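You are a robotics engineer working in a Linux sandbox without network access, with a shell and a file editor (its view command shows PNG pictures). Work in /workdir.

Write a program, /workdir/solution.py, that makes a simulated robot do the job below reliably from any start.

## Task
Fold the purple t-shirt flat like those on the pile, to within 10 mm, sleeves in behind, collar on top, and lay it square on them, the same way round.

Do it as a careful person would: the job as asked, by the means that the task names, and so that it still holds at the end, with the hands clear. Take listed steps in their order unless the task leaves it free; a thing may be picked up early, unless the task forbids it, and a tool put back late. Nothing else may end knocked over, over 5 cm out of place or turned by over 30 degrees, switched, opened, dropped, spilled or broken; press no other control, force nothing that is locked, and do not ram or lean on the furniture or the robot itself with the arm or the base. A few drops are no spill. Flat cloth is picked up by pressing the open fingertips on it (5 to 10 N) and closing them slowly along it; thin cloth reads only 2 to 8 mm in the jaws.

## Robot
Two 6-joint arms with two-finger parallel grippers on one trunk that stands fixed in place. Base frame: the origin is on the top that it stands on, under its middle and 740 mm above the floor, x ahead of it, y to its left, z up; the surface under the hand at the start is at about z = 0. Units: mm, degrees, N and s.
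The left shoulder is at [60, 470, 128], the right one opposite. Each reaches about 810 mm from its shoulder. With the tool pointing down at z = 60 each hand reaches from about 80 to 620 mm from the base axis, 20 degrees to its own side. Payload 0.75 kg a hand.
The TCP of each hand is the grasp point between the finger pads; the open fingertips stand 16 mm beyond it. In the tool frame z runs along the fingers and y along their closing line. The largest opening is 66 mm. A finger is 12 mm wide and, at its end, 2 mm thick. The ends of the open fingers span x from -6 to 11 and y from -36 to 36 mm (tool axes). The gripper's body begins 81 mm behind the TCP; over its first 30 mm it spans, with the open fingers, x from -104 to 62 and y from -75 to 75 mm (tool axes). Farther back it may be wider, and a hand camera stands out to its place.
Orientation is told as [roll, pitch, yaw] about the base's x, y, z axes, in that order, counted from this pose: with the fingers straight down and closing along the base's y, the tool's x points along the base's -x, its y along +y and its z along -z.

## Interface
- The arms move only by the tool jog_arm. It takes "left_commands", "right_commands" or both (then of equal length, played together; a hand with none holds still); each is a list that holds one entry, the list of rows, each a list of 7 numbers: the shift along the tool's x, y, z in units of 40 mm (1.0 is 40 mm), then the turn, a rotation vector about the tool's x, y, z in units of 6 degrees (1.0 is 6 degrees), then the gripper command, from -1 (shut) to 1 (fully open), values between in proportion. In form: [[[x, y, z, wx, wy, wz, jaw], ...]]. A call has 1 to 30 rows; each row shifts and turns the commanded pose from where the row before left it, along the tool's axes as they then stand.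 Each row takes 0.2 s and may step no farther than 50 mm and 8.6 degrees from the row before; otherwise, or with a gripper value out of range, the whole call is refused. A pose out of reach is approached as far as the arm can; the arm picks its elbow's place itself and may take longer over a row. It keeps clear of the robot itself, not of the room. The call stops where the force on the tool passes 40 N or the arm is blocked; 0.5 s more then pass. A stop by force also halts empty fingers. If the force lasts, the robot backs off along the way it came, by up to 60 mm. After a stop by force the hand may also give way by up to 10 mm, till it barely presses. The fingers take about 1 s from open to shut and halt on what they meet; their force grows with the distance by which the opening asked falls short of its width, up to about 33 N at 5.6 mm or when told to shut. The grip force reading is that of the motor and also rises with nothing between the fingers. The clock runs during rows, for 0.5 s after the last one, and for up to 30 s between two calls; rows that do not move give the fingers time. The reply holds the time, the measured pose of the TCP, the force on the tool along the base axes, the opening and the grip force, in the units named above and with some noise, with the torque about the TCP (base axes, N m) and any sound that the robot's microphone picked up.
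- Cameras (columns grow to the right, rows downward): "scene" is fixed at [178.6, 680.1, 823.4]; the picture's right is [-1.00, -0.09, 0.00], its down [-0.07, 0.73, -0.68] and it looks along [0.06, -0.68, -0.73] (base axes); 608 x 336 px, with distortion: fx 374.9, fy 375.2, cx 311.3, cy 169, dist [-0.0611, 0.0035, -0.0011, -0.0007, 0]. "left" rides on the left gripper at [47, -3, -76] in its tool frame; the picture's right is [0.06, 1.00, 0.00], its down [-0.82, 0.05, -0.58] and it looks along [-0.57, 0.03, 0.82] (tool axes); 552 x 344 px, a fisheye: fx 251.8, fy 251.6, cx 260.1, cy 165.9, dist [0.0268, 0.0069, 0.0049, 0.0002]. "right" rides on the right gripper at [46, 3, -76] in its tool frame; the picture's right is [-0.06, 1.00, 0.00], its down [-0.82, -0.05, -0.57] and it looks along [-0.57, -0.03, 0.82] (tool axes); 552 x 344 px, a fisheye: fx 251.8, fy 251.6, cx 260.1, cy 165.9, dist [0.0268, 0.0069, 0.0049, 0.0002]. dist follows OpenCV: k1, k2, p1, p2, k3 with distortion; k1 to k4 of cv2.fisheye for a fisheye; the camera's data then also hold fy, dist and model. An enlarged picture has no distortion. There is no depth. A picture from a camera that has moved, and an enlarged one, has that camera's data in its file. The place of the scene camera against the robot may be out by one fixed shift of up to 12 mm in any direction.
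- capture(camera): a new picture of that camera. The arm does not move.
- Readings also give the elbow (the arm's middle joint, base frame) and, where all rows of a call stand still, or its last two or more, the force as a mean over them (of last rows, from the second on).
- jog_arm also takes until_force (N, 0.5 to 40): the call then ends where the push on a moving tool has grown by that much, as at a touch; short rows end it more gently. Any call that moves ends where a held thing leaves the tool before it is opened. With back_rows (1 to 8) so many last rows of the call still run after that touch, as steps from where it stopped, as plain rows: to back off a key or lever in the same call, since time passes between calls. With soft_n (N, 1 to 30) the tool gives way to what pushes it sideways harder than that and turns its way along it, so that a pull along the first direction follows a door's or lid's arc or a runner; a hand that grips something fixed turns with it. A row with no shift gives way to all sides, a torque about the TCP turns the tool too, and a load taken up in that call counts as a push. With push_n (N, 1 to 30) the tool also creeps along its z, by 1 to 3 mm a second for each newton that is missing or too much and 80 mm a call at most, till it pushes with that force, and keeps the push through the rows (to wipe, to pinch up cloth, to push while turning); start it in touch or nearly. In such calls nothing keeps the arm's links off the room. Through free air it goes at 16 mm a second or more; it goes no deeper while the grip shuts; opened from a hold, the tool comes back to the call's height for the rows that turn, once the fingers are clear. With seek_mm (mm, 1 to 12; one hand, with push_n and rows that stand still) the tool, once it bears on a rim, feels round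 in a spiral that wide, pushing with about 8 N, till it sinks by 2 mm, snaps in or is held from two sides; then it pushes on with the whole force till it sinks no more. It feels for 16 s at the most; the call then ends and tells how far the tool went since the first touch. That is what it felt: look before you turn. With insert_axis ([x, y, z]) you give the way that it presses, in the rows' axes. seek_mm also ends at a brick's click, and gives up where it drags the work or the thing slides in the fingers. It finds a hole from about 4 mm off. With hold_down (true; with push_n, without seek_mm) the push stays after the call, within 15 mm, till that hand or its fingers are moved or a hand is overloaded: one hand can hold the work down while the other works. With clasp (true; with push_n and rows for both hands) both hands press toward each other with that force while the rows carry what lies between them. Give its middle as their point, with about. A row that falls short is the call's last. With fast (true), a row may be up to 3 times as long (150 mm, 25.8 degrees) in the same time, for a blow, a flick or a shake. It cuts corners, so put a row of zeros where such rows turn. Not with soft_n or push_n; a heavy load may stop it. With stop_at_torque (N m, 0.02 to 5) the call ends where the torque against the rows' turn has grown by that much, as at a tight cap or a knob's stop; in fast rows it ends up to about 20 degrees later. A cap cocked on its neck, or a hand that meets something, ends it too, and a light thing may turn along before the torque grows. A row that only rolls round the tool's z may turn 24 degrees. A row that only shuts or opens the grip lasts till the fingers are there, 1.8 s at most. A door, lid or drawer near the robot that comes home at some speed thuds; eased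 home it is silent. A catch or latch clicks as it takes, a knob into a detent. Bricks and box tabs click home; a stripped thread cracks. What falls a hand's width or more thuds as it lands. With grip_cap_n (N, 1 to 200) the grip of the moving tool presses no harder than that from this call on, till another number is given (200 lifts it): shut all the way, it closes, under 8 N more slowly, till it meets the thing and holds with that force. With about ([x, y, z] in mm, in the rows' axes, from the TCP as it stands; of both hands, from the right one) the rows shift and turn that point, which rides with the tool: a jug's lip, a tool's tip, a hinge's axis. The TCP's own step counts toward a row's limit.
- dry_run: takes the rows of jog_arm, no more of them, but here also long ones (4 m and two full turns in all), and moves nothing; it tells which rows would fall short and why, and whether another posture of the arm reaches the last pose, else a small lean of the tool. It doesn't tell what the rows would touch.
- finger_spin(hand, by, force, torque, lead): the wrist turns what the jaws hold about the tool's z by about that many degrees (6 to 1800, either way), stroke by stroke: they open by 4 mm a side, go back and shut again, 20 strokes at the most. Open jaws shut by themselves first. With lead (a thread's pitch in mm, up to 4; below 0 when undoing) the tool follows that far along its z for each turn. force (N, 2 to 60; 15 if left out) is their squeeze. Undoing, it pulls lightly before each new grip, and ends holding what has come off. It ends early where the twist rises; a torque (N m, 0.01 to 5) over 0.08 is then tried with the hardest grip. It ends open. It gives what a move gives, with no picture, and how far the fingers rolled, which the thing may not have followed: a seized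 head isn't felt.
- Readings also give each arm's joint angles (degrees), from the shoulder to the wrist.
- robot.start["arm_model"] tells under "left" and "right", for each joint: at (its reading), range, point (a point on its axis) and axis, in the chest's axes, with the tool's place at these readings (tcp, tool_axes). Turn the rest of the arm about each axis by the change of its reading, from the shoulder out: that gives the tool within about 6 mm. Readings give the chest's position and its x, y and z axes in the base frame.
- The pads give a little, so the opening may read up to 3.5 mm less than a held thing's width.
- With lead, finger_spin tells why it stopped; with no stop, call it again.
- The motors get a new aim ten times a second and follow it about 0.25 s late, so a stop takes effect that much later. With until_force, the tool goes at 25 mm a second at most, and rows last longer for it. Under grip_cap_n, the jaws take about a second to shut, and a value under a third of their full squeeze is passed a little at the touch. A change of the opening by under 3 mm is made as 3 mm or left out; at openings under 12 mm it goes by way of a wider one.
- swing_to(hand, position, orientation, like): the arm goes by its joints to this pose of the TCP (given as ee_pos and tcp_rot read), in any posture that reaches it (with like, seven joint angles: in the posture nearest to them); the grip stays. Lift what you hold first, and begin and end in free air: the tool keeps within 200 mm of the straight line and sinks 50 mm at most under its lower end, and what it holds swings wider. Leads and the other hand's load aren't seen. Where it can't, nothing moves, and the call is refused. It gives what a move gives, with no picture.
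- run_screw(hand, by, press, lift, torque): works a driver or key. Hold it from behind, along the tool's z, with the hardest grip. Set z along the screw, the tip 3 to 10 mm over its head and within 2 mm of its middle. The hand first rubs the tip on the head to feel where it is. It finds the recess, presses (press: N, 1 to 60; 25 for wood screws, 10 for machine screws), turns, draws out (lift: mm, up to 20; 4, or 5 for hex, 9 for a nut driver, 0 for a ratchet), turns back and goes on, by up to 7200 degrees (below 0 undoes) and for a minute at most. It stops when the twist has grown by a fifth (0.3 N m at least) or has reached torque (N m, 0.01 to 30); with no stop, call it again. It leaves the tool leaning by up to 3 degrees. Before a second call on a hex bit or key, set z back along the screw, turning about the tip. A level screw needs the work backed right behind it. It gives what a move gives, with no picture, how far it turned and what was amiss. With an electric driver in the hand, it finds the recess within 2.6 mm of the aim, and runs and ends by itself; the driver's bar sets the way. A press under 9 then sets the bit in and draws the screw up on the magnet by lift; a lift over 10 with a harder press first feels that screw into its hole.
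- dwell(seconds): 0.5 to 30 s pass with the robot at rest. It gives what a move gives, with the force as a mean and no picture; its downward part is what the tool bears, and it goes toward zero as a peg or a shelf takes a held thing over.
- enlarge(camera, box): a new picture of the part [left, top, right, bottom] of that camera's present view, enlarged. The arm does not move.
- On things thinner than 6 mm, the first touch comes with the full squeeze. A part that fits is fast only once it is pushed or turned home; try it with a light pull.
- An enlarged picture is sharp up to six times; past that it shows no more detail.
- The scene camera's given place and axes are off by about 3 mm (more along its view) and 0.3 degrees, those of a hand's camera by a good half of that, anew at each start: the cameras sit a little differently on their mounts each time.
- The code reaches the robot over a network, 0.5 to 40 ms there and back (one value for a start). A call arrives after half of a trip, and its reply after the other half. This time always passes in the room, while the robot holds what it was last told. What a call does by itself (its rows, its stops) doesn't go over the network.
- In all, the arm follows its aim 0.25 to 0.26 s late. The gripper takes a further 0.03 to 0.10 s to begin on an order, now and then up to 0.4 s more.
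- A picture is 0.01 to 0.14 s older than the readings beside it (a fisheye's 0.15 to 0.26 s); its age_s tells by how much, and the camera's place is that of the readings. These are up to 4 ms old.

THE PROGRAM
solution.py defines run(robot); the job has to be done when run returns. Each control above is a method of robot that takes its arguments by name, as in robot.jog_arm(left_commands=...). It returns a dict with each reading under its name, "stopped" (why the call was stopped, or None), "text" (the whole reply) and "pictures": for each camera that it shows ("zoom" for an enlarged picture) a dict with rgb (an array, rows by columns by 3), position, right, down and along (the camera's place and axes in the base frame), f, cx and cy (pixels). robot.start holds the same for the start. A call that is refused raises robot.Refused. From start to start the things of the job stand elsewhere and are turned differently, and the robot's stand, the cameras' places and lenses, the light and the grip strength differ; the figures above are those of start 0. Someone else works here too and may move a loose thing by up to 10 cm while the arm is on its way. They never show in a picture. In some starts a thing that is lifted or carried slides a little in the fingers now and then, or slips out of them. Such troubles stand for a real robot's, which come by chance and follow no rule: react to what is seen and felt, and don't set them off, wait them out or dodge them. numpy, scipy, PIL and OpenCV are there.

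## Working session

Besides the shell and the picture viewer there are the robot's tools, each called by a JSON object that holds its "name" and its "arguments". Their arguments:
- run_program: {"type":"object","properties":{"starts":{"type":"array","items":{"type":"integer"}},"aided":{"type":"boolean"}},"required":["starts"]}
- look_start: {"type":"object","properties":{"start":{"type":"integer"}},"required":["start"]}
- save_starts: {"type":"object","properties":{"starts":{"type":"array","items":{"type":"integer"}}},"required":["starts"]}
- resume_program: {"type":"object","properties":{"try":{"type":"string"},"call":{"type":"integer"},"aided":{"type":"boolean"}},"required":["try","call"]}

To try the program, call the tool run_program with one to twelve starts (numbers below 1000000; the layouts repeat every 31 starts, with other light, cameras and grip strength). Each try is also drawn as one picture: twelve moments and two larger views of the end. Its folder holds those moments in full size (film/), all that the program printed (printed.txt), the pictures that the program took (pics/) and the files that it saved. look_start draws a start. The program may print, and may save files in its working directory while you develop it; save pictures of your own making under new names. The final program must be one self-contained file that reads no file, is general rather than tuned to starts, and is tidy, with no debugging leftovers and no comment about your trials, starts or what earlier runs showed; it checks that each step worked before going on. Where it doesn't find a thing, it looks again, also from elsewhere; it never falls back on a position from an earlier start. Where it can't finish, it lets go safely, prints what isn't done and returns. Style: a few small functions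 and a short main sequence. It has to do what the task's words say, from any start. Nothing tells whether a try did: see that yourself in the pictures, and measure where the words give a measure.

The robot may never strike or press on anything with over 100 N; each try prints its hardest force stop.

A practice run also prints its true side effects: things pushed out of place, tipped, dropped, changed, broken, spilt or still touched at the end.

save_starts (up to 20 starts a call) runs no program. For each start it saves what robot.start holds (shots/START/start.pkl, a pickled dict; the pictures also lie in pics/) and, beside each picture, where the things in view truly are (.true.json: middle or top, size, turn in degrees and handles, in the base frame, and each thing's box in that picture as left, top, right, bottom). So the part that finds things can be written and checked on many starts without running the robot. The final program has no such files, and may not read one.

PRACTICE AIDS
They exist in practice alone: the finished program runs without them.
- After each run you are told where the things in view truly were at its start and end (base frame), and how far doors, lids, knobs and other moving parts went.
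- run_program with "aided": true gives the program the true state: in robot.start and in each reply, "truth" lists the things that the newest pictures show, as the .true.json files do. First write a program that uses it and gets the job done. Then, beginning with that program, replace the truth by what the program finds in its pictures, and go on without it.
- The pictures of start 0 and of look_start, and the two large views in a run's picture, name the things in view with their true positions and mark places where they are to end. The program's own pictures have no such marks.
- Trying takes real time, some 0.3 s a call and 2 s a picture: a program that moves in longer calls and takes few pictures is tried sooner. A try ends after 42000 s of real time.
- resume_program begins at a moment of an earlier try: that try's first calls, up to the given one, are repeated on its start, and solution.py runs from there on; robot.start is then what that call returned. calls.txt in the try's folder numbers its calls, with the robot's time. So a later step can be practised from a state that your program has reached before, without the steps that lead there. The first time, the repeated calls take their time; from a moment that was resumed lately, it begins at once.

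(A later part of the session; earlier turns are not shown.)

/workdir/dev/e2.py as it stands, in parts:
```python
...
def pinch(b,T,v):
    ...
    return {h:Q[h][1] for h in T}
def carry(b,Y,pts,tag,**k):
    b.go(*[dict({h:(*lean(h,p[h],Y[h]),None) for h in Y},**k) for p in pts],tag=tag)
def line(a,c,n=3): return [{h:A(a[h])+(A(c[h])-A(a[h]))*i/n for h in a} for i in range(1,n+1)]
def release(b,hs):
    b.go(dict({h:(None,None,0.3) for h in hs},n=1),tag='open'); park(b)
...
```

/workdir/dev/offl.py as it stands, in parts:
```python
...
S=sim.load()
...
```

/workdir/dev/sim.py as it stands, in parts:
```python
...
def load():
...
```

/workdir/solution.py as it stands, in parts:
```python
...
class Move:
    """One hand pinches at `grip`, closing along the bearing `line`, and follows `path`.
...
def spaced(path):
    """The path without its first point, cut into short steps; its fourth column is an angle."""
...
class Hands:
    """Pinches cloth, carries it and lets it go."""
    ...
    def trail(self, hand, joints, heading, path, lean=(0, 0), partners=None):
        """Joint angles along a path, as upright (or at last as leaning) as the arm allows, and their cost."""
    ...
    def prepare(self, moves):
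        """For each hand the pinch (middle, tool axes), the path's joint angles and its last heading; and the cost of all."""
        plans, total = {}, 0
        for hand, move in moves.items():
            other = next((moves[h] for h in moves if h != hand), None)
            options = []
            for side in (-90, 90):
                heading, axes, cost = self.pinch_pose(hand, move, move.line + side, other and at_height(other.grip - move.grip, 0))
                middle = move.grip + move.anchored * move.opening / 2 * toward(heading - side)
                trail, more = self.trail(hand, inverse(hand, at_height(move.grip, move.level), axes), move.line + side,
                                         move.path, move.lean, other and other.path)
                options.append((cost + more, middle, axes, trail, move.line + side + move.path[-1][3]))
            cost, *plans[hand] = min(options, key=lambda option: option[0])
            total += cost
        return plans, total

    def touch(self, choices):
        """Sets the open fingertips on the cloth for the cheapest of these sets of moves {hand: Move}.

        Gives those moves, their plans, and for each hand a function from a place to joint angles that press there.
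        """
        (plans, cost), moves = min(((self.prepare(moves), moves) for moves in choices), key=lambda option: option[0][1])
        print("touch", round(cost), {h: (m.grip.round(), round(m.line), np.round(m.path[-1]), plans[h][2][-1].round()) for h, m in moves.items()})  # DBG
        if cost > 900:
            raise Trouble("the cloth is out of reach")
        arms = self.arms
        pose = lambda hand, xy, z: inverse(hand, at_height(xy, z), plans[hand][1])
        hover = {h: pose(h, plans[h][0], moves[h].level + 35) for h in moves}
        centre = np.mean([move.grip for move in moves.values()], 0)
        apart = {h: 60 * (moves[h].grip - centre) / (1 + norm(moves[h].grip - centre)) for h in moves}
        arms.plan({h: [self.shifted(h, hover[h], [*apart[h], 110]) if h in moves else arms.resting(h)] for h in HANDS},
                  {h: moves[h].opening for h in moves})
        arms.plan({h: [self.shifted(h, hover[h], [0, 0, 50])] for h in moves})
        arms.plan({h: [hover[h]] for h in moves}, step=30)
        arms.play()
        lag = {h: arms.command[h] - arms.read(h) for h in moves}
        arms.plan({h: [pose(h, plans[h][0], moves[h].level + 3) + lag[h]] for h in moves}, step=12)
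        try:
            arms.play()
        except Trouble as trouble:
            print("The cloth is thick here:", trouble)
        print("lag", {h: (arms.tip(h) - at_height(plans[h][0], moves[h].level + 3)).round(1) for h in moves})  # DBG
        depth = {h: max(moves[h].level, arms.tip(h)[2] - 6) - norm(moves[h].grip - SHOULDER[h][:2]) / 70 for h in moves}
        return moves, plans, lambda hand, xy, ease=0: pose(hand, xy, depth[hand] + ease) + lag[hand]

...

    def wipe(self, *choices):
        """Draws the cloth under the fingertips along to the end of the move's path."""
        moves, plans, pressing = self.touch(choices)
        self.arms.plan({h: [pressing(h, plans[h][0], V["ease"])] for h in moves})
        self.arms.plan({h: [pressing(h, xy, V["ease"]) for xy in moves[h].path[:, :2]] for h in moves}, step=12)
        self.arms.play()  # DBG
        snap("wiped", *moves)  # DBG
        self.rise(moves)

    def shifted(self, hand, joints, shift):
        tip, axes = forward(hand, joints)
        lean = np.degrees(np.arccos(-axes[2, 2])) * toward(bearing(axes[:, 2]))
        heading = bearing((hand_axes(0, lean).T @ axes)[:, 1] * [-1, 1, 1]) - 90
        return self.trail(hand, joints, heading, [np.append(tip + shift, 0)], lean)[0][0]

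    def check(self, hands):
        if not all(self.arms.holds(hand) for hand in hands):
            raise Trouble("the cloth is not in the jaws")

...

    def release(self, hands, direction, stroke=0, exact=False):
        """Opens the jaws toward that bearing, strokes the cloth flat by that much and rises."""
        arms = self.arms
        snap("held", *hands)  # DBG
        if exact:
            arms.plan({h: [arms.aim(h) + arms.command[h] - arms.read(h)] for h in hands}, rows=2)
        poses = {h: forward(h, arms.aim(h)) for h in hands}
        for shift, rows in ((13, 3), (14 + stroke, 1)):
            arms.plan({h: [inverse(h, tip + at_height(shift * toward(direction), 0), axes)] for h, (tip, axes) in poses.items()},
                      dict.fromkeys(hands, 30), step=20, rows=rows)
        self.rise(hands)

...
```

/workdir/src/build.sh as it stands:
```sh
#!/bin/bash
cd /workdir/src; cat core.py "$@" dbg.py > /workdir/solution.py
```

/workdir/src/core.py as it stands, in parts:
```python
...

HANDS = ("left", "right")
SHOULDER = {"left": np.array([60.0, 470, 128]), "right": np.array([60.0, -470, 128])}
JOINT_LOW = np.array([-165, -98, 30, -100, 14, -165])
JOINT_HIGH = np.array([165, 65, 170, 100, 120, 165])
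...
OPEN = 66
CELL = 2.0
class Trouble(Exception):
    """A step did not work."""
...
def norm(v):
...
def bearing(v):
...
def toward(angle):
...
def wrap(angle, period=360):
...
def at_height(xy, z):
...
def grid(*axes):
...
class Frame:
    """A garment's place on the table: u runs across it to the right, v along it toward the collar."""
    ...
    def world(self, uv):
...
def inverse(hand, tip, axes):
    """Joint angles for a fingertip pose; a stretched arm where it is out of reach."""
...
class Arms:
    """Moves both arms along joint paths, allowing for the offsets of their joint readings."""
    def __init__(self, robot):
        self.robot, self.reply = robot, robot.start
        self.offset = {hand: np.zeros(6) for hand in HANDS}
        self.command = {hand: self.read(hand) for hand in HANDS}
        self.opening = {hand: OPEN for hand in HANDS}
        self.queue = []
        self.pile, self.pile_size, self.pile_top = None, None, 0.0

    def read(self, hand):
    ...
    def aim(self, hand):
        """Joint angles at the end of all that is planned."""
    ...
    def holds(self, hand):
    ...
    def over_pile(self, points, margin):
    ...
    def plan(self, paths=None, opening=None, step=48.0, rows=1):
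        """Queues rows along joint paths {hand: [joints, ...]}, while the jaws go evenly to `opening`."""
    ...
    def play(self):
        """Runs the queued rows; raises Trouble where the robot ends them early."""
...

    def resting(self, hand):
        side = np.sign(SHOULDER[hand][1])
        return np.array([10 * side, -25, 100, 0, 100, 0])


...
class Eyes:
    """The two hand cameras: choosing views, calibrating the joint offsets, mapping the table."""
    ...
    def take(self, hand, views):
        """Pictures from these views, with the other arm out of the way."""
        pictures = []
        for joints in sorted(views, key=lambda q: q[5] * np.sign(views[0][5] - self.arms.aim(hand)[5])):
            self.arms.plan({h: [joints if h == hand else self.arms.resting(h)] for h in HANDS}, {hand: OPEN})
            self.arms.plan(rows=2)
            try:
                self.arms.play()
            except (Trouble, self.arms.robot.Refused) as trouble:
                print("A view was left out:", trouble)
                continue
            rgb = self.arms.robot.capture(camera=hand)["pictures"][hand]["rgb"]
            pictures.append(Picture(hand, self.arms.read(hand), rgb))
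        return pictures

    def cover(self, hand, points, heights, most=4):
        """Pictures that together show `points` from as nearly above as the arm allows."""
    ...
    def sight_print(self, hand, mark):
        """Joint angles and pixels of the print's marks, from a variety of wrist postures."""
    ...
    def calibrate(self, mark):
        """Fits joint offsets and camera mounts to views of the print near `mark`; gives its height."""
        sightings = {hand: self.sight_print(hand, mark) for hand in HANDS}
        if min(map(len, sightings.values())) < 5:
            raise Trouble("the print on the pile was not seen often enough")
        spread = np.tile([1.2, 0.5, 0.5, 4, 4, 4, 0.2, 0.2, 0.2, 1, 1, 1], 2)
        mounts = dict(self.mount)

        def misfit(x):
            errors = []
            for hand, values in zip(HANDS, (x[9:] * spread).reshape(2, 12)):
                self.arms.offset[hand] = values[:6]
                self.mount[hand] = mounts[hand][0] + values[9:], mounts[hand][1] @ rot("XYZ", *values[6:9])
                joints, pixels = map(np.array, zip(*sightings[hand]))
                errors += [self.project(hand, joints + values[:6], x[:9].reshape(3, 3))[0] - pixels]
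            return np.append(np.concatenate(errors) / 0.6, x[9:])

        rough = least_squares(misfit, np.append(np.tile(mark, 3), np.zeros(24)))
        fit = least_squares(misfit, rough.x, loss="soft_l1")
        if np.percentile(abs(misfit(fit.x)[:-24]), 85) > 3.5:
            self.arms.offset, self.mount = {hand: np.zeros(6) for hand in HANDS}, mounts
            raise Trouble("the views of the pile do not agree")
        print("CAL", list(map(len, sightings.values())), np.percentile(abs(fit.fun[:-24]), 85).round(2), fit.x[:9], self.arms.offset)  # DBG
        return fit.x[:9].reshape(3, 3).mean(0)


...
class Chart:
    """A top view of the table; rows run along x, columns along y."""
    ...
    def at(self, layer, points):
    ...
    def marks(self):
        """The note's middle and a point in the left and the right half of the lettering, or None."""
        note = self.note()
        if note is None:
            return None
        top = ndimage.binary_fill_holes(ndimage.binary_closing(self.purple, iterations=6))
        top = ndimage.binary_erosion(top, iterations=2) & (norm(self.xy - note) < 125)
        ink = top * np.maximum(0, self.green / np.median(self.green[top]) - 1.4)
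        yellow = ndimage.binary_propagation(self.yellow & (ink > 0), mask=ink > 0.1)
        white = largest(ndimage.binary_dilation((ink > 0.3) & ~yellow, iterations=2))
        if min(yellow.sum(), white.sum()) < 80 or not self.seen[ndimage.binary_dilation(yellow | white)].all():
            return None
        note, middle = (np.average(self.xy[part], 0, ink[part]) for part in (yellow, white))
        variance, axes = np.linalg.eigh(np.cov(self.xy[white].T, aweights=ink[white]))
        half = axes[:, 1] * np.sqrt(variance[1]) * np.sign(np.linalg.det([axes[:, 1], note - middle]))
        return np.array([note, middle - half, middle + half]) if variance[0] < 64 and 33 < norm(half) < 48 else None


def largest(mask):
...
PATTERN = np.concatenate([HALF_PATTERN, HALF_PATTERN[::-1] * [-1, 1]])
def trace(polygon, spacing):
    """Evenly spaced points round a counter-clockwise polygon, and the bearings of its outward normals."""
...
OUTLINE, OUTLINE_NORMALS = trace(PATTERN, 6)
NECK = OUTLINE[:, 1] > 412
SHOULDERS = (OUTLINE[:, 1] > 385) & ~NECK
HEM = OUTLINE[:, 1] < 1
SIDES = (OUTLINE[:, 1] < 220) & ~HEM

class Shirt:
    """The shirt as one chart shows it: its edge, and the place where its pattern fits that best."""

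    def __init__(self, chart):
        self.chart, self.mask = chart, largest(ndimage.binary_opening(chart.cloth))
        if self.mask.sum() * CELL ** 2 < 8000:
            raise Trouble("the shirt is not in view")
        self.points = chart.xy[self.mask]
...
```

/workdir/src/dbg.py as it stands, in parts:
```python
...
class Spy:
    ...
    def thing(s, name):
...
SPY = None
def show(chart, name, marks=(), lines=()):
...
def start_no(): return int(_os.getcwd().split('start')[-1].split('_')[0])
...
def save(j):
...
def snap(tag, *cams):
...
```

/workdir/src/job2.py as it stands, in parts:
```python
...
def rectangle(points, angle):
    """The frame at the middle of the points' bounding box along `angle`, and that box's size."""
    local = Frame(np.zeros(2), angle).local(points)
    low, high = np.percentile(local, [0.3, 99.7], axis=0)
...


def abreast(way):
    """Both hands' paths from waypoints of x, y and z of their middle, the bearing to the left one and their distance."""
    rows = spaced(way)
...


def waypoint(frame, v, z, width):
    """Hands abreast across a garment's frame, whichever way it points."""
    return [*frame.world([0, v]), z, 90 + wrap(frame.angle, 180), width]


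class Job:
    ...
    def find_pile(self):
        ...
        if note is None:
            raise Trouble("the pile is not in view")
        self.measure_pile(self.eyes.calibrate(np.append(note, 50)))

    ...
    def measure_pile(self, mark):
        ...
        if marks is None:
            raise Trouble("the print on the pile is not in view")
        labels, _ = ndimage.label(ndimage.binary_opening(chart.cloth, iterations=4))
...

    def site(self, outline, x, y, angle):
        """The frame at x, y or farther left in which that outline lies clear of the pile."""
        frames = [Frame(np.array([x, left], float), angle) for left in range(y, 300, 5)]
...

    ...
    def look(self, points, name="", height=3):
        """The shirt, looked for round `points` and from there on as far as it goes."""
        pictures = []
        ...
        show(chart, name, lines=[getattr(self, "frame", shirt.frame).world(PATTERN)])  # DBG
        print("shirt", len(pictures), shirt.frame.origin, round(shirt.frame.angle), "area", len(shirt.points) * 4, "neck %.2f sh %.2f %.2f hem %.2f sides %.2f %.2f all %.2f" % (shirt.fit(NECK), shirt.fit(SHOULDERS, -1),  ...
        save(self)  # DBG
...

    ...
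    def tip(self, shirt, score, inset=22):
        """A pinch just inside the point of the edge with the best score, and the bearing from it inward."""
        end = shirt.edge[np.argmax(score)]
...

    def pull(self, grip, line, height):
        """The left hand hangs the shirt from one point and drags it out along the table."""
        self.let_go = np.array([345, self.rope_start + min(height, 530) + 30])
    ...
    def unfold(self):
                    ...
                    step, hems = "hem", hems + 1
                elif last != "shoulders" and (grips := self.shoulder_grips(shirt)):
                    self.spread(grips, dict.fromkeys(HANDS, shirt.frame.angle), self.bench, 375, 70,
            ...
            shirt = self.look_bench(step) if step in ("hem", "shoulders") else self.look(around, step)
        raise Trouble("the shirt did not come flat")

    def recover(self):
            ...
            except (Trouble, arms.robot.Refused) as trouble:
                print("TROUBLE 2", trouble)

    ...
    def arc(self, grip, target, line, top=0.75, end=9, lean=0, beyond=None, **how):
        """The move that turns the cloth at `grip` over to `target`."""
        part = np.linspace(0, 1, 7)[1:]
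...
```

View /tmp/a.png

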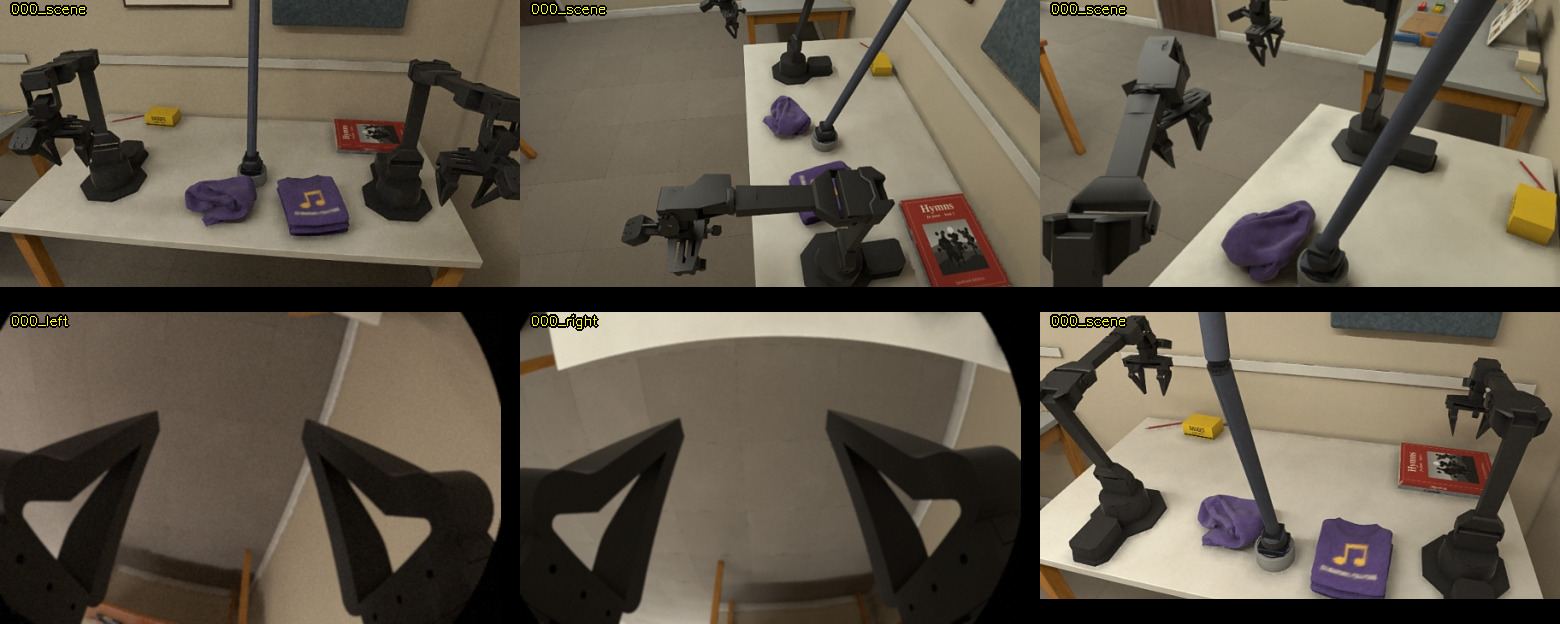

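```bash
cd /workdir/src; cp core.py core_009.py; cp hands.py hands_009.py; python - <<'E'
s=open('core.py').read()
s=s.replace("""        self.queue = []
        self.pile,""","""        self.queue, self.holding = [], set()
        self.pile,""")
s=s.replace('''    def resting(self, hand):
        side = np.sign(SHOULDER[hand][1])
        return np.array([10 * side, -25, 100, 0, 100, 0])
''','''    def others_away(self, paths):
        """These paths, and for each other empty hand one to its resting place."""
        return {h: [np.array([10 * SIDE[h], -25, 100, 0, 100, 0])] for h in HANDS if h not in self.holding} | paths
''')
s=s.replace('''HANDS = ("left", "right")
''','''HANDS = ("left", "right")
SIDE = {"left": 1, "right": -1}
''')
s=s.replace("self.arms.plan({h: [joints if h == hand else self.arms.resting(h)] for h in HANDS}, {hand: OPEN})","self.arms.plan(self.arms.others_away({hand: [joints]}), {hand: OPEN})")
s=s.replace("white = largest(ndimage.binary_dilation((ink > 0.3) & ~yellow, iterations=2))","white = largest(ndimage.binary_dilation((ink > 0.3) & ~yellow, iterations=5)) & ~yellow & (ink > 0)")
s=s.replace("""        sightings = {hand: self.sight_print(hand, mark) for hand in HANDS}
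        if min(map(len, sightings.values())) < 5:""","""        sightings = {hand: [] for hand in HANDS}
        for hand in HANDS * 3:
            if len(sightings[hand]) < 7:
                sightings[hand] += self.sight_print(hand, mark)
        if min(map(len, sightings.values())) < 5:""")
i=s.index('class Shirt:')
s=s[:i]+'''def shape_terms(uv):
    """The terms by which the pattern may shift, shear and bend at these places."""
    u, v = np.moveaxis((np.asarray(uv) - [0, 220]) / 200, -1, 0)
    return np.stack([np.ones_like(u), u, v, u * v, v * v], -1)


class Shirt:
    """The shirt as one chart shows it: its edge, and the place where its pattern fits that best."""

    def __init__(self, chart, before=None):
        self.chart, self.mask = chart, largest(ndimage.binary_opening(chart.cloth))
        self.area = self.mask.sum() * CELL ** 2
        if self.area < 8000:
            raise Trouble("the shirt is not in view")
        self.points = chart.xy[self.mask]
        contour = cv2.findContours(self.mask.astype(np.uint8), cv2.RETR_EXTERNAL, cv2.CHAIN_APPROX_NONE)[0][0]
        edge = ndimage.gaussian_filter1d(chart.corner + CELL * contour[:, 0, ::-1], 1.2, axis=0, mode="wrap")
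        self.edge, self.normals = trace(edge, 4)
        self.tree = cKDTree(self.edge)
        starts = [(before.frame, before.warp)] if before else [(frame, np.zeros((5, 2))) for frame in self.guesses()]
        self.frame, self.warp, self.fits = max((self.refine(*start) for start in starts),
                                               key=lambda found: (found[2] * (1 + NECK)).sum())

    def guesses(self):
        peaks = []
        for angle in range(0, 360, 3):
            own, seen = np.nonzero(abs(wrap(OUTLINE_NORMALS[:, None] + angle - 90 - self.normals)) < 20)
            origins = self.edge[seen] - Frame(np.zeros(2), angle).world(OUTLINE)[own]
            votes, *bins = np.histogram2d(*origins.T, [np.arange(-900, 1300, 8)] * 2, weights=1.0 + NECK[own])
            votes = cv2.GaussianBlur(votes, (3, 3), 0.8)
            cell = np.unravel_index(votes.argmax(), votes.shape)
            peaks.append((votes.max(), Frame(bins[0][list(cell)] + 4.0, angle)))
        return [frame for _, frame in sorted(peaks, key=lambda peak: -peak[0])[:12]]

    def refine(self, frame, warp):
        """Draws the pattern onto the edge, letting it give a little; tells which of its points get there."""
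        terms, stiffness = shape_terms(OUTLINE), np.diag(np.repeat([0.02, 0.4, 0.4, 1.2, 1.2], 2))
        change = np.zeros((5, 2))
        for reach in (14, 18, 18, 18, 16, 14, 12, 10, 8, 8):
            points = frame.world(OUTLINE) + terms @ (warp + change)
            distance, near = self.tree.query(points)
            fits = (distance < reach) & (abs(wrap(OUTLINE_NORMALS + frame.angle - 90 - self.normals[near])) < 35)
            normal = toward(self.normals[near][fits])
            slope = (terms[fits, :, None] * normal[:, None]).reshape(-1, 10)
            error = ((self.edge[near] - points)[fits] * normal).sum(1) + slope @ change.ravel()
            change = np.linalg.solve(slope.T @ slope + stiffness, slope.T @ error).reshape(5, 2)
        return frame, warp + change, fits

    def place(self, uv):
        """Where these places of the pattern lie on the table."""
        return self.frame.world(uv) + shape_terms(uv) @ self.warp

    def course(self, start, end):
        return bearing(self.place(end) - self.place(start))

    def covers(self, points):
        return self.chart.at(self.mask, points) > 0

    def reach(self, side, v):
        """How far the cloth reaches to that side of its middle line at v."""
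        across = np.arange(0, 270.0)
        return across[self.covers(self.place(grid(side * across, [v])))].max(initial=0)

    def fit(self, part, side=0):
        """The share of that part of the pattern (on that side) which lies on the edge."""
        return self.fits[part & (OUTLINE[:, 0] * side >= 0)].mean()

    def face_up(self):
        chest = norm(self.chart.xy[self.chart.yellow & self.mask] - self.place([0, 318])) < 55
        return chest.sum() > 100
'''
open('core.py','w').write(s)

s=open('hands.py').read()
s=s.replace("""options.append((cost + more, middle, axes, trail, move.line + side + move.path[-1][3]))""","""options.append((cost + more, middle, axes, trail, move.line + side))""")
s=s.replace("the path's joint angles and its last heading","the path's joint angles and its first heading")
s=s.replace("""        arms.plan({h: [self.shifted(h, hover[h], [*apart[h], 110]) if h in moves else arms.resting(h)] for h in HANDS},
                  {h: moves[h].opening for h in moves})""","""        arms.plan(arms.others_away({h: [self.shifted(h, hover[h], [*apart[h], 110])] for h in moves}),
                  {h: moves[h].opening for h in moves})""")
i=s.index('    def carry('); j=s.index('    def wipe(')
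s=s[:i]+'''    def pinch(self, *choices):
        """Takes hold for the cheapest of these sets of moves {hand: Move}; gives it and its joint paths."""
        arms = self.arms
        moves, plans, pressing = self.touch(choices)
        arms.plan({h: [pressing(h, plans[h][0])] for h in moves})
        anchored = any(move.anchored for move in moves.values())
        arms.plan({h: [pressing(h, moves[h].grip)] for h in moves}, dict.fromkeys(moves, 0), rows=6 if anchored else 1)
        arms.plan(rows=1)
        try:
            arms.play()
        except Trouble as trouble:
            print("The cloth is thick here:", trouble)
            arms.plan(opening=dict.fromkeys(moves, 0))
            arms.play()
        snap("pinch", *moves)  # DBG
        arms.holding |= set(moves)
        self.heading |= {h: plans[h][3] for h in moves}
        self.check()
        return moves, {h: plans[h][2] for h in moves}

    def carry(self, *choices):
        """Makes the cheapest of these sets of moves {hand: Move}; gives the one that it made."""
        moves, trails = self.pinch(*choices)
        self.run(trails, {h: moves[h].path for h in moves})
        return moves

    def follow(self, paths, step=48, lean=(0, 0)):
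        """Carries what is held on along these paths {hand: rows of x, y, z, turn}."""
        partner = lambda hand: next((paths[h] for h in paths if h != hand), None)
        self.run({h: self.trail(h, self.arms.aim(h), self.heading[h], paths[h], lean, partner(h))[0] for h in paths}, paths, step)

    def run(self, trails, paths, step=48):
        self.heading |= {h: self.heading[h] + paths[h][-1][3] for h in paths}
        self.arms.plan(trails, step=step)
        self.arms.play()
        self.check()

    def check(self):
        if not all(self.arms.holds(hand) for hand in self.arms.holding):
            raise Trouble("the cloth is not in the jaws")

'''+s[j:]
i=s.index('    def check(self, hands)'); j=s.index('    def release(')
s=s[:i]+s[j:]
s=s.replace("np.arccos(-axes[2, 2])","np.arccos(min(1, -axes[2, 2]))")
s=s.replace('''    def release(self, hands, direction, stroke=0, exact=False):
        """Opens the jaws toward that bearing, strokes the cloth flat by that much and rises."""
        arms = self.arms
''','''    def release(self, direction, stroke=0, exact=False):
        """Opens the jaws toward that bearing, strokes the cloth flat by that much and rises."""
        arms = self.arms
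        hands, arms.holding = sorted(arms.holding), set()
''')
s=s.replace('''V["ease"]''','0')
open('hands.py','w').write(s)
E
cat > job3.py <<'E'


# ---------------------------------------------------------------- the job

ROPE_LAID = np.array([[255, 0], [150, 280], [-150, 280], [-255, 0]])
ROPE_X = 345


def rectangle(points, angle):
    """The frame at the middle of the points' bounding box along `angle`, and that box's size."""
    local = Frame(np.zeros(2), angle).local(points)
    low, high = np.percentile(local, [0.3, 99.7], axis=0)
    return Frame(Frame(np.zeros(2), angle).world((low + high) / 2), angle), high - low + CELL


def abreast(way):
    """Both hands' paths from waypoints of x, y and z of their middle, the bearing to the left one and their distance."""
    rows = spaced(way)
    return {h: np.column_stack([rows[:, :2] + SIDE[h] * rows[:, 4:] / 2 * toward(rows[:, 3]), rows[:, 2], rows[:, 3] - way[0][3]])
            for h in HANDS}


def waypoint(frame, v, z, width):
    """Hands abreast across a garment's frame, whichever way it points."""
    return np.array([*frame.world([0, v]), z, 90 + wrap(frame.angle, 180), width])


def lifted(grips, height):
    """The waypoint of hands that hold these two points at that height."""
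    span = grips["left"] - grips["right"]
    return np.array([*(grips["left"] - span / 2), height, bearing(span), norm(span)])


class Job:
    def __init__(self, robot):
        self.arms = Arms(robot)
        self.eyes, self.hands = Eyes(self.arms), Hands(self.arms)

    # ------------------------------------------------------------ looking

    def find_pile(self):
        pictures = []
        for hand in HANDS:
            half = grid(np.linspace(0, 520, 7), SIDE[hand] * np.linspace(0, 460, 6))
            pictures += self.eyes.cover(hand, at_height(half, 0), (450, 620))
        note = self.eyes.chart(pictures, (-300, -600), (700, 600), 50).note()
        if note is None:
            raise Trouble("the pile is not in view")
        self.measure_pile(self.eyes.calibrate(np.append(note, 50)))

    def pile_chart(self, middle, height):
        hand = "right" if middle[1] < 0 else "left"
        pictures = self.eyes.cover(hand, at_height(middle + grid([-130, 0, 130], [-130, 0, 130]), height), (330, 460))
        return lambda z: self.eyes.chart(pictures, middle - 220, middle + 220, z)

    def measure_pile(self, mark):
        chart_at = self.pile_chart(mark[:2], mark[2])
        marks, chart = chart_at(mark[2]).marks(), chart_at(mark[2] - 7)
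        if marks is None:
            raise Trouble("the print on the pile is not in view")
        labels, _ = ndimage.label(ndimage.binary_opening(chart.cloth, iterations=4))
        angle = bearing(marks[1] - marks[2])
        angle += 90 * np.sign(wrap(bearing(marks[0] - marks[1:].mean(0)) - angle))
        self.arms.pile, self.arms.pile_size = rectangle(chart.xy[labels == chart.at(labels, marks[:1])[0]], angle)
        self.arms.pile_top = mark[2] + 3
        print("pile", self.arms.pile, self.arms.pile_size, mark, SPY.thing("folded"))  # DBG
        show(chart, "pile", marks, [self.arms.pile.world(self.arms.pile_size / 2 * [[1, 1], [1, -1], [-1, -1], [-1, 1]])])  # DBG

    def site(self, outline, x, y, angle):
        """The frame at x, y or farther left in which that outline lies clear of the pile."""
        frames = [Frame(np.array([x, left], float), angle) for left in range(y, 300, 5)]
        return min(frames, key=lambda frame: self.arms.over_pile(frame.world(trace(outline, 10)[0]), 20).sum())

    def choose_bench(self):
        self.bench, self.rope_site = self.site(PATTERN, 505, 95, 160), self.site(ROPE_LAID, 445, 145, 180)
        corners = self.arms.pile.world(self.arms.pile_size / 2 * grid((-1, 1), (-1, 1)))
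        self.rope_start = max(-20, (corners[:, 1] + 70 - np.maximum(0, 260 - corners[:, 0])).max())
        print("bench", self.bench, self.rope_site, self.rope_start)  # DBG

    def look(self, points, name="", height=3, before=None):
        """The shirt, looked for round `points` and from there on as far as it goes."""
        pictures = []
        for _ in range(3):
            pictures += self.eyes.cover("left", at_height(points, 0), (430, 600), most=3)
            chart = self.eyes.chart(pictures, (-100, -350), (720, 800), height)
            shirt = Shirt(chart, before)
            points = shirt.edge + 16 * toward(shirt.normals)
            points = points[(chart.at(chart.seen, points) == 0) & ~self.arms.over_pile(points, 60)]
            if len(points) < 3:
                break
        show(chart, name, lines=[shirt.place(OUTLINE)])  # DBG
        print("shirt", len(pictures), shirt.place([0, 0]), "angle %.0f shear %.0f" % (shirt.course([0, 0], [0, 425]), shear(shirt)), "area", shirt.area, "neck %.2f sh %.2f %.2f hem %.2f sides %.2f %.2f all %.2f" % (shirt.fit(NECK), shirt.fit(SHOULDERS, -1), shirt.fit(SHOULDERS, 1), shirt.fit(HEM), shirt.fit(SIDES, -1), shirt.fit(SIDES, 1), shirt.fits.mean()), shirt.face_up())  # DBG
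        save(self)  # DBG
        return shirt

    def look_bench(self, name="", before=None):
        return self.look(self.bench.world(grid(np.linspace(-230, 230, 7), np.linspace(-20, 450, 6))), name, before=before)

    def look_round(self, name):
        return self.look(grid(np.linspace(130, 570, 6), self.rope_start + np.linspace(-40, 600, 7)), name)

    # ------------------------------------------------------------ unfolding

    def tip(self, shirt, score, inset=22):
        """A pinch just inside the point of the edge with the best score, and the bearing from it inward."""
        end = shirt.edge[np.argmax(score)]
        inward = bearing(shirt.points[norm(shirt.points - end) < 45].mean(0) - end)
        return end + inset * toward(inward), inward

    def drag_out(self, grip, line, length, travel, turns=(0,)):
        """The left hand hangs the shirt from one point and drags it out along the table."""
        start = [ROPE_X, self.rope_start]
        self.rope_end = np.add(start, [0, travel])
        paths = [spaced([[*grip, 0, 0], [*grip, 170, 0], [*start, length + 80, turn], [*start, length + 20, turn], [*self.rope_end, 25, turn]])
                 for turn in turns]
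        self.hands.carry(*[{"left": Move(grip, line, path, opening=60, anchored=False, slack=2)} for path in paths])

    def loosen(self, shirt):
        """Draws the heap out, so that a corner trails behind."""
        self.drag_out(*self.tip(shirt, shirt.edge @ toward(70 + 50 * self.steps.count("loosen")), 35), 400, 510)
        self.hands.release(90)
        return self.look_round("loosen")

    def stretch(self, start, hang, widest):
        """Both hands go from the waypoint `start` to `hang`, and apart till the cloth is taut; gives their distance."""
        width = min(start[4], widest)
        self.hands.follow(abreast([start, start + [0, 0, 120, 0, 0], [*hang[:4], width]]))
        while width < widest:
            way = [[*hang[:4], w] for w in (width, min(width + 30, widest))]
            self.hands.follow(abreast(way), step=12)
            width, reached = way[1][4], norm(self.arms.tip("left") - self.arms.tip("right"))
            print("stretch", width, reached)  # DBG
            if reached < width - 13:
                return reached + 8
        return width

    def lay(self, start, hang, widest, frame, way, stroke, lean=0):
        """Both hands hang up what they hold, stretch it and lay it down along the frame's (v, z) waypoints."""
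        width = self.stretch(start, hang, widest)
        snap("hang", "scene")  # DBG
        direction = frame.angle + 180 * (way[-1][0] < way[0][0])
        self.hands.follow(abreast([[*hang[:4], width]] + [waypoint(frame, v, z, width) for v, z in way]), 42, -lean * toward(direction))
        snap("laid", "scene")  # DBG
        self.hands.release(direction, stroke)

    def lay_by_corners(self, shirt):
        """Hangs the shirt by a corner, takes the corner that trails as well and lays out what hangs between them."""
        if self.steps[-2] == "loosen":
            score = norm(shirt.edge - self.rope_end)
        else:
            score = -cKDTree(shirt.points).query_ball_point(shirt.edge, 50, return_length=True) + 0.3 * shirt.edge[:, 1]
        grip, inward = self.tip(shirt, score)
        self.drag_out(grip, inward + 90, 505, 530, (-180, 180) if self.steps[-2] != "loosen" and shirt.face_up() else (0,))
        around = grid(ROPE_X + np.linspace(-110, 110, 4), self.rope_start + np.linspace(0, 260, 4))
        pictures = self.eyes.cover("right", at_height(around, 0), (330, 520), most=3)
        rope = Shirt(self.eyes.chart(pictures, (100, -200), (600, 480), 5))
        show(rope.chart, "rope")  # DBG
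        grip, inward = self.tip(rope, norm(rope.edge - self.rope_end))
        start, hang = lifted({"left": self.rope_end, "right": grip}, 20), waypoint(self.rope_site, 245, 340, 480)
        self.hands.pinch({"right": Move(grip, inward + 90, abreast([start, hang])["right"], opening=60, anchored=False, slack=2)})
        self.lay(start, hang, 520, self.rope_site, ((300, 300), (45, 55), (20, 12)), 0)
        return self.look_round("corners")

    def pair(self, shirt, points):
        """These two points, at u < 0 and u > 0, for the two hands; None if the shirt would end face up that way."""
        collar_near = points[1][1] > points[0][1]
        if (shirt.face_up() or shirt.fits.mean() > 0.8) and shirt.face_up() == collar_near:
            return None
        return dict(zip(HANDS, points[::-1] if collar_near else points))

    def shoulder_grips(self, shirt):
        distance, near = shirt.tree.query(shirt.place([[-V["su"], 443 - 0.4 * V["su"]], [V["su"], 443 - 0.4 * V["su"]]]))
        if shirt.fit(NECK) > 0.6 and shirt.fit(SHOULDERS) > 0.5 and distance.max() < 35 and shirt.area > 60000:
            return self.pair(shirt, shirt.edge[near] - 30 * toward(shirt.course([0, 300], [0, 425])))

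    def hem_grips(self, shirt):
        if shirt.fit(HEM) > 0.6 and min(shirt.fit(SIDES, s) for s in (-1, 1)) > 0.5 and shirt.area > 70000:
            hem = OUTLINE[HEM & shirt.fits, 0]
            return self.pair(shirt, shirt.place([[hem.min() + 10, 28], [hem.max() - 10, 28]]))

    def take(self, grips, line, hang, slack):
        start = lifted(grips, 0)
        paths = abreast([start, hang])
        self.hands.pinch({h: Move(grips[h], line, paths[h], slack=slack) for h in HANDS})
        return start

    def lay_by_shoulders(self, shirt):
        end = 413 - 0.4 * V["su"]
        hang = waypoint(Frame(self.bench.world([0, -45]), 172), 0, end + 85, 290)
        start = self.take(self.shoulder_grips(shirt), shirt.course([0, 300], [0, 425]), hang, 0.7)
        way = {"glide": ((end - 25, 55), (end, 12)), "drop": ((end - 20, 65), (end - 20, 10), (end, 9))}[V["end"]]
        self.lay(start, hang, 2 * V["su"] + 40, self.bench, ((0, end + 5), *way), V["sstroke"], V["slean"])
        return self.look_bench("shoulders")

    def lay_by_hem(self, shirt):
        hang = waypoint(self.bench, 320, 495, 290)
        start = self.take(self.hem_grips(shirt), shirt.course([0, 100], [0, 0]), hang, 0.5)
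        self.lay(start, hang, start[4] + 14, self.bench, ((470, 455), (53, 55), (28, 12)), 25)
        return self.look_bench("hem")

    def is_flat(self, shirt):
        parts = [shirt.fit(HEM), shirt.fit(NECK), shirt.fit(SIDES, -1), shirt.fit(SIDES, 1)]
        askew = abs(wrap(shirt.course([0, 0], [0, 425]) - self.bench.angle))
        return min(parts) > 0.7 and not shirt.face_up() and askew < 20 and abs(shear(shirt)) < 4 + 3 * self.steps[-3:].count("lay_by_shoulders")

    def next_step(self, shirt):
        if self.shoulder_grips(shirt) and self.steps[-4:].count("lay_by_shoulders") < 3:
            return self.lay_by_shoulders
        if self.hem_grips(shirt) and self.steps[-3:].count("lay_by_hem") < 1:
            return self.lay_by_hem
        if self.steps[-1:] == ["loosen"] or (self.steps and shirt.area > 45000 and self.steps[-2:] != ["lay_by_corners"] * 2):
            return self.lay_by_corners
        return self.loosen

    def unfold(self):
        shirt, self.steps = self.look(grid(np.linspace(50, 350, 4), np.linspace(0, 350, 4)), "heap"), []
        while not self.is_flat(shirt):
            if len(self.steps) >= V["steps"]:
                if shirt.fit(HEM) > 0.6 and self.steps[-1] in ("lay_by_shoulders", "lay_by_hem"):  # DBG
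                    return shirt  # DBG
                raise Trouble("the shirt did not come flat")
            step = self.next_step(shirt)
            self.steps.append(step.__name__)
            try:
                shirt = step(shirt)
            except (Trouble, self.arms.robot.Refused) as trouble:
                print("TROUBLE", trouble)
                self.recover()
                shirt = self.look_round("failed")
        return shirt

    def recover(self):
        """Lays down what is held, clear of the pile, lets go and raises both hands."""
        arms = self.arms
        arms.queue, arms.holding = [], set()
        for hand in sorted(HANDS, key=arms.holds):
            try:
                if arms.opening[hand] == 0 and arms.holds(hand) and arms.tip(hand)[2] > 70:
                    path = spaced([[*arms.tip(hand), 0], [ROPE_X, 150, max(250, arms.tip(hand)[2]), 0], [ROPE_X, 200 + 200 * (hand == "left"), 40, 0]])
                    self.hands.follow({hand: path})
                arms.plan({hand: [self.hands.shifted(hand, arms.aim(hand), [0, 0, 12])]}, {hand: OPEN}, rows=3)
                arms.plan({hand: [self.hands.shifted(hand, arms.aim(hand), [0, 30 * SIDE[hand], max(5, 170 - arms.tip(hand)[2])])]})
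                arms.plan({hand: arms.others_away({})[hand]})
                arms.play()
            except (Trouble, arms.robot.Refused) as trouble:
                print("TROUBLE 2", trouble)

    # ------------------------------------------------------------ folding

    def arc(self, grip, target, line, top=0.75, end=9, lean=0, **how):
        """The move that turns the cloth at `grip` over to `target`."""
        part = np.linspace(0, 1, 7)[1:]
        xy = grip + (target - grip) * (0.5 * part + 0.25 - 0.25 * np.cos(np.pi * part))[:, None]
        z = top * norm(target - grip) / 2 * np.sin(np.pi * part) + (end + 0.26 * lean) * part
        return Move(grip, line, np.column_stack([xy, z, 0 * z]), lean=lean * toward(bearing(grip - target)), **how)

    def flip(self, *choices):
        moves = self.hands.carry(*choices)
        move = next(iter(moves.values()))
        self.hands.release(bearing(move.path[-1, :2] - move.grip), V["stroke"], exact=True)

    def side_move(self, shirt, side, v, fold, along=0, **how):
        u = shirt.reach(side, v) - 30
        line = shirt.course([0, v], [side * 100, v - 25 * (u > 165)])
        return self.arc(shirt.place([side * u, v]), shirt.place([side * (2 * fold - u), v + along]), line, lean=V["lean"], **how)

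    def seen_again(self, shirt, name):
        shirt = self.look_bench(name, shirt)
        print("profile", [[round(shirt.reach(side, v)) for v in (15, 60, 120, 200, 280, 340, 385)] for side in (-1, 1)])  # DBG
        return shirt

    def fold_side(self, shirt, side):
        way = V["side"][side > 0]
        print("SIDE", side, way)
        either = lambda *what, **how: [{h: self.side_move(shirt, side, *what, **how)} for h in HANDS]
        if way == "two":
            self.flip({"left": self.side_move(shirt, side, 305, 96, end=12), "right": self.side_move(shirt, side, 20, 88, top=1)})
            return self.seen_again(shirt, way)
        if way[0] == "c":
            self.flip(*either(20, 88, int(way[1:]), top=1.0))
            shirt = self.seen_again(shirt, way)
            self.flip(*either(305, 96, end=12))
            return self.seen_again(shirt, "cuff")
        self.flip(*either(305, 100, -int(way[1:]), end=12))
        shirt = self.seen_again(shirt, way)
        v = max(range(0, 80, 4), key=lambda v: shirt.reach(side, v) - v / 2) + 18
        self.flip(*either(v, 84, 20 - v, top=1.0))
        return self.seen_again(shirt, "corner")

    def strip_frame(self, shirt):
        angle = min(self.angle + np.arange(-12, 12.1, 0.5), key=lambda a: rectangle(shirt.points, a)[1].prod())
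        return rectangle(shirt.points, angle)

    def near_end(self, shirt, frame, u):
        local = frame.local(shirt.points)
        return local[abs(local[:, 0] - u) < 8, 1].min()

    def fold_half(self, shirt):
        frame, size = self.strip_frame(shirt)
        print("strip", frame, size)  # DBG
        moves, inset = {}, V["hinset"]
        for hand in HANDS:
            u = SIDE[hand] * V["hu"]
            grip = frame.world([u, self.near_end(shirt, frame, u) + inset])
            moves[hand] = self.arc(grip, frame.world([u, size[1] / 2 - V["short"] - inset]), frame.angle + 180, top=0.8, end=20, lean=V["lean"],
                                   opening=inset + 14, slack=0.5, level=2)
        self.flip(moves)
        return self.look(frame.world(grid([-130, 0, 130], [-50, 100, 250])), "half", 8, shirt)

    def transfer(self, shirt):
        frame, size = self.strip_frame(shirt)
        print("package", frame, size)  # DBG
        pile, top, length, inset, width = self.arms.pile, self.arms.pile_top, self.arms.pile_size[1], V["inset"], 2 * V["hu"]
        end = np.mean([self.near_end(shirt, frame, u * width / 2) for u in (-1, 1)])
        hang = size[1] / 2 - end - inset
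        paths = abreast([waypoint(frame, end + inset, 0, width), waypoint(frame, -20, hang - 30, width), waypoint(frame, 0, hang + top + 30, width),
                         waypoint(pile, length / 2 + 25, hang + top + 30, width), waypoint(pile, length / 2 + 12, hang + top + 5, width),
                         waypoint(pile, inset - length / 2 + 25, top + 50, width), waypoint(pile, inset - length / 2, top + 12, width)])
        self.hands.carry({h: Move(frame.world([SIDE[h] * width / 2, end + inset]), frame.angle + 180, paths[h], opening=inset + 18, slack=0.5, level=5) for h in HANDS})
        snap("laid", "scene")  # DBG
        self.hands.release(pile.angle + 180, V["stroke"], exact=True)
        self.show_end("end")

    def show_end(self, name):
        pile, top = self.arms.pile, self.arms.pile_top
        show(self.pile_chart(pile.origin, top)(top + 8), name, lines=[pile.world(self.arms.pile_size / 2 * [[1, 1], [1, -1], [-1, -1], [-1, 1]])])  # DBG
        snap(name, "scene")

    def pat(self):
        pile, arms = self.arms.pile, self.arms
        for uv in ([-50, -85], [50, -85], [50, -20], [-50, -20]):
            move = Move(pile.world(uv), pile.angle + 90, np.array([[*pile.world(uv), 150, 0]]), opening=60, anchored=False, level=arms.pile_top + 8)
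            plans, _ = self.hands.prepare({"right": move})
            arms.plan({"right": [inverse("right", at_height(move.grip, arms.pile_top + 60), plans["right"][1])]}, {"right": 60})
            arms.plan({"right": [inverse("right", at_height(move.grip, arms.pile_top + 4), plans["right"][1])]}, step=20)
            arms.play()
            arms.plan({"right": [inverse("right", at_height(move.grip, arms.pile_top + 60), plans["right"][1])]})
        arms.play()
        self.show_end("pat")


def shear(shirt):
    return wrap(shirt.course([0, 0], [0, 425]) - shirt.course([-100, 220], [100, 220]) - 90)


STARTS = [0, 1, 2, 20, 7, 8, 9, 12, 15, 16, 19, 27]
SIDES_V = [("two", "c0"), ("two", "c30"), ("two", "s30"), ("c15", "s0"), ("two", "c15"), ("s30", "c30")]
V = {}


def job(robot):
    k = STARTS.index(start_no()) if start_no() in STARTS else 0
    V.update(side=SIDES_V[k % 6], steps=6, su=[145, 122][k % 2], end=["glide", "drop"][(k // 2) % 2], sstroke=[25, 10][k // 6], slean=[0, 25, 0][k // 4],
             lean=[0, 28][k // 6], stroke=[20, 5][(k // 3) % 2], hu=[64, 72][(k // 3) % 2], short=[25, 15][k % 2], inset=[32, 44][(k // 2) % 2], hinset=[32, 42][k // 6])
    print(V)
    j = Job(robot)
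    j.find_pile()
    j.choose_bench()
    shirt = j.unfold()
    for side in (-1, 1):
        try:
            shirt = j.fold_side(shirt, side)
        except (Trouble, robot.Refused) as trouble:
            print("TROUBLE", trouble)
            j.recover()
            shirt = j.look_bench("failed", shirt)
    j.angle = shirt.course([0, 0], [0, 425])
    j.transfer(j.fold_half(shirt))
    j.pat()
    j.arms.plan(j.arms.others_away({}))
    j.arms.play()
E
./build.sh hands.py job3.py; cd ../dev; cat > t4.py <<'E'
"""refit stored charts: t4.py RUN regex"""
from offl import *
import re,time
run,pat=sys.argv[1:3]; ims=[]
for f in sorted(glob.glob(f'/workdir/runs/{run}_start*/c[0-9]*.pkl')):
    if not re.search(pat,f): continue
    c=pickle.load(open(f,'rb')); sh=S.Shirt(S.Chart(c['corner'],c['rgb'],c['seen']))
    n=f.split('start')[1][:-4]; t=c['truth']
    print('%-18s'%n,"ang %4.0f shear %3.0f"%(sh.course([0,0],[0,425]),S.shear(sh)),"area %3d"%(sh.area/1000),"neck %.2f sh %.2f %.2f hem %.2f sides %.2f %.2f all %.2f"%(sh.fit(S.NECK),sh.fit(S.SHOULDERS,-1),sh.fit(S.SHOULDERS,1),sh.fit(S.HEM),sh.fit(S.SIDES,-1),sh.fit(S.SIDES,1),sh.fits.mean()),int(sh.face_up()),'neck err %.0f'%S.norm(sh.place([0,422])-t['neck'][:2]) if t else '')
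    im=(255*(c['rgb'][:,:,::-1]/255.)**.8).astype(np.uint8).copy(); P=(sh.place(S.OUTLINE)-c['corner'])/2
    for p,ok in zip(P,sh.fits): cv2.circle(im,(int(p[1]),int(p[0])),1,(0,200,0) if ok else (0,0,255),-1)
    im=cv2.resize(im[40:400,100:480][::-1,::-1],None,fx=.62,fy=.62,interpolation=cv2.INTER_AREA); cv2.putText(im,n,(2,11),0,.4,(0,255,255)); ims.append(im)
while len(ims)%7: ims.append(0*ims[0])
cv2.imwrite('/tmp/a.png',np.vstack([np.hstack(ims[i:i+7]) for i in range(0,len(ims),7)]))
E
python t4.py 009 'rope|shoulders|hem'
```

```text
0/c05_rope         ang -148 shear   2 area  90 neck 0.93 sh 1.00 1.00 hem 0.00 sides 0.00 0.58 all 0.52 0 neck err 5
0/c06_shoulders    ang  -26 shear  -4 area 137 neck 1.00 sh 1.00 1.00 hem 1.00 sides 1.00 1.00 all 0.88 1 neck err 8
0/c08_rope         ang  -80 shear   5 area  75 neck 0.23 sh 0.00 0.92 hem 0.83 sides 0.00 1.00 all 0.41 0 neck err 54
0/c10_rope         ang  167 shear   9 area  57 neck 0.73 sh 1.00 1.00 hem 0.00 sides 0.11 0.00 all 0.28 0 neck err 273
0/c12_rope         ang -155 shear   4 area  74 neck 0.73 sh 1.00 1.00 hem 0.00 sides 0.00 0.17 all 0.46 0 neck err 9
12/c05_rope        ang -139 shear   3 area  84 neck 1.00 sh 1.00 1.00 hem 0.04 sides 0.00 0.94 all 0.53 0 neck err 5
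12/c07_rope        ang  134 shear   1 area  79 neck 0.97 sh 1.00 1.00 hem 0.06 sides 1.00 0.00 all 0.50 1 neck err 10
12/c09_rope        ang -119 shear   6 area  60 neck 0.97 sh 0.00 1.00 hem 0.00 sides 0.00 0.36 all 0.30 0 neck err 10
15/c05_rope        ang -140 shear   2 area  83 neck 0.73 sh 0.75 1.00 hem 0.00 sides 0.00 0.72 all 0.46 0 neck err 11
15/c06_shoulders   ang  -27 shear  -5 area 124 neck 0.53 sh 0.83 0.92 hem 0.94 sides 0.89 1.00 all 0.79 1 neck err 50
15/c08_rope        ang  -71 shear  -1 area  71 neck 0.30 sh 0.00 1.00 hem 0.85 sides 0.00 0.78 all 0.50 0 neck err 78
15/c10_rope        ang  137 shear   2 area  81 neck 1.00 sh 1.00 1.00 hem 0.06 sides 0.73 0.00 all 0.46 0 neck err 5
15/c11_shoulders   ang  -29 shear   2 area 119 neck 0.87 sh 1.00 1.00 hem 0.98 sides 1.00 1.00 all 0.83 1 neck err 13
16/c05_rope        ang -136 shear   6 area  95 neck 0.80 sh 1.00 1.00 hem 0.11 sides 0.00 1.00 all 0.53 0 neck err 6
16/c06_shoulders   ang  -24 shear   0 area 138 neck 1.00 sh 1.00 1.00 hem 0.89 sides 0.76 1.00 all 0.76 1 neck err 8
16/c10_rope        ang -155 shear  -3 area  78 neck 0.93 sh 1.00 1.00 hem 0.00 sides 0.00 0.14 all 0.41 1 neck err 1
16/c12_rope        ang  143 shear   1 area  76 neck 0.87 sh 1.00 1.00 hem 0.00 sides 0.86 0.00 all 0.50 0 neck err 69
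19/c05_rope        ang -142 shear   3 area  71 neck 0.57 sh 1.00 1.00 hem 0.04 sides 0.00 0.78 all 0.50 0 neck err 22
19/c06_shoulders   ang  -16 shear  -2 area 115 neck 0.63 sh 0.00 1.00 hem 0.98 sides 1.00 0.97 all 0.69 1 neck err 58
19/c08_rope        ang -123 shear   0 area  65 neck 0.90 sh 0.08 1.00 hem 0.00 sides 0.00 0.00 all 0.23 0 neck err 12
19/c10_rope        ang   50 shear  -0 area  44 neck 0.00 sh 0.00 0.00 hem 0.57 sides 1.00 0.00 all 0.33 0 neck err 178
19/c12_rope        ang  -71 shear -12 area  64 neck 0.27 sh 0.00 1.00 hem 0.62 sides 0.00 0.67 all 0.45 0 neck err 52
2/c08_rope         ang  -19 shear  -4 area  52 neck 0.63 sh 1.00 0.00 hem 0.00 sides 0.00 0.00 all 0.27 0 neck err 186
20/c05_rope        ang -144 shear   6 area  82 neck 0.83 sh 1.00 1.00 hem 0.00 sides 0.00 0.56 all 0.50 0 neck err 10
20/c06_shoulders   ang  -25 shear  -4 area 137 neck 1.00 sh 1.00 1.00 hem 1.00 sides 1.00 1.00 all 0.97 1 neck err 6
20/c08_rope        ang  -72 shear   1 area  79 neck 0.17 sh 0.00 0.83 hem 1.00 sides 0.35 1.00 all 0.53 0 neck err 49
27/c06_rope        ang -128 shear   6 area  47 neck 0.47 sh 0.00 1.00 hem 0.00 sides 0.00 0.19 all 0.28 0 neck err 26
8/c05_rope         ang -144 shear  -2 area  80 neck 1.00 sh 1.00 1.00 hem 0.00 sides 0.00 0.61 all 0.49 0 neck err 6
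8/c06_shoulders    ang  -23 shear  -2 area 139 neck 1.00 sh 1.00 1.00 hem 1.00 sides 0.97 1.00 all 0.89 1 neck err 8
8/c07_hem          ang  157 shear   1 area 133 neck 0.90 sh 0.50 1.00 hem 1.00 sides 1.00 1.00 all 0.72 0 neck err 7
9/c05_rope         ang -128 shear  -5 area  57 neck 0.80 sh 0.75 1.00 hem 0.00 sides 0.00 0.28 all 0.29 0 neck err 5
9/c07_rope         ang  124 shear   1 area  54 neck 0.60 sh 1.00 0.00 hem 0.00 sides 0.41 0.00 all 0.29 0 neck err 48
```

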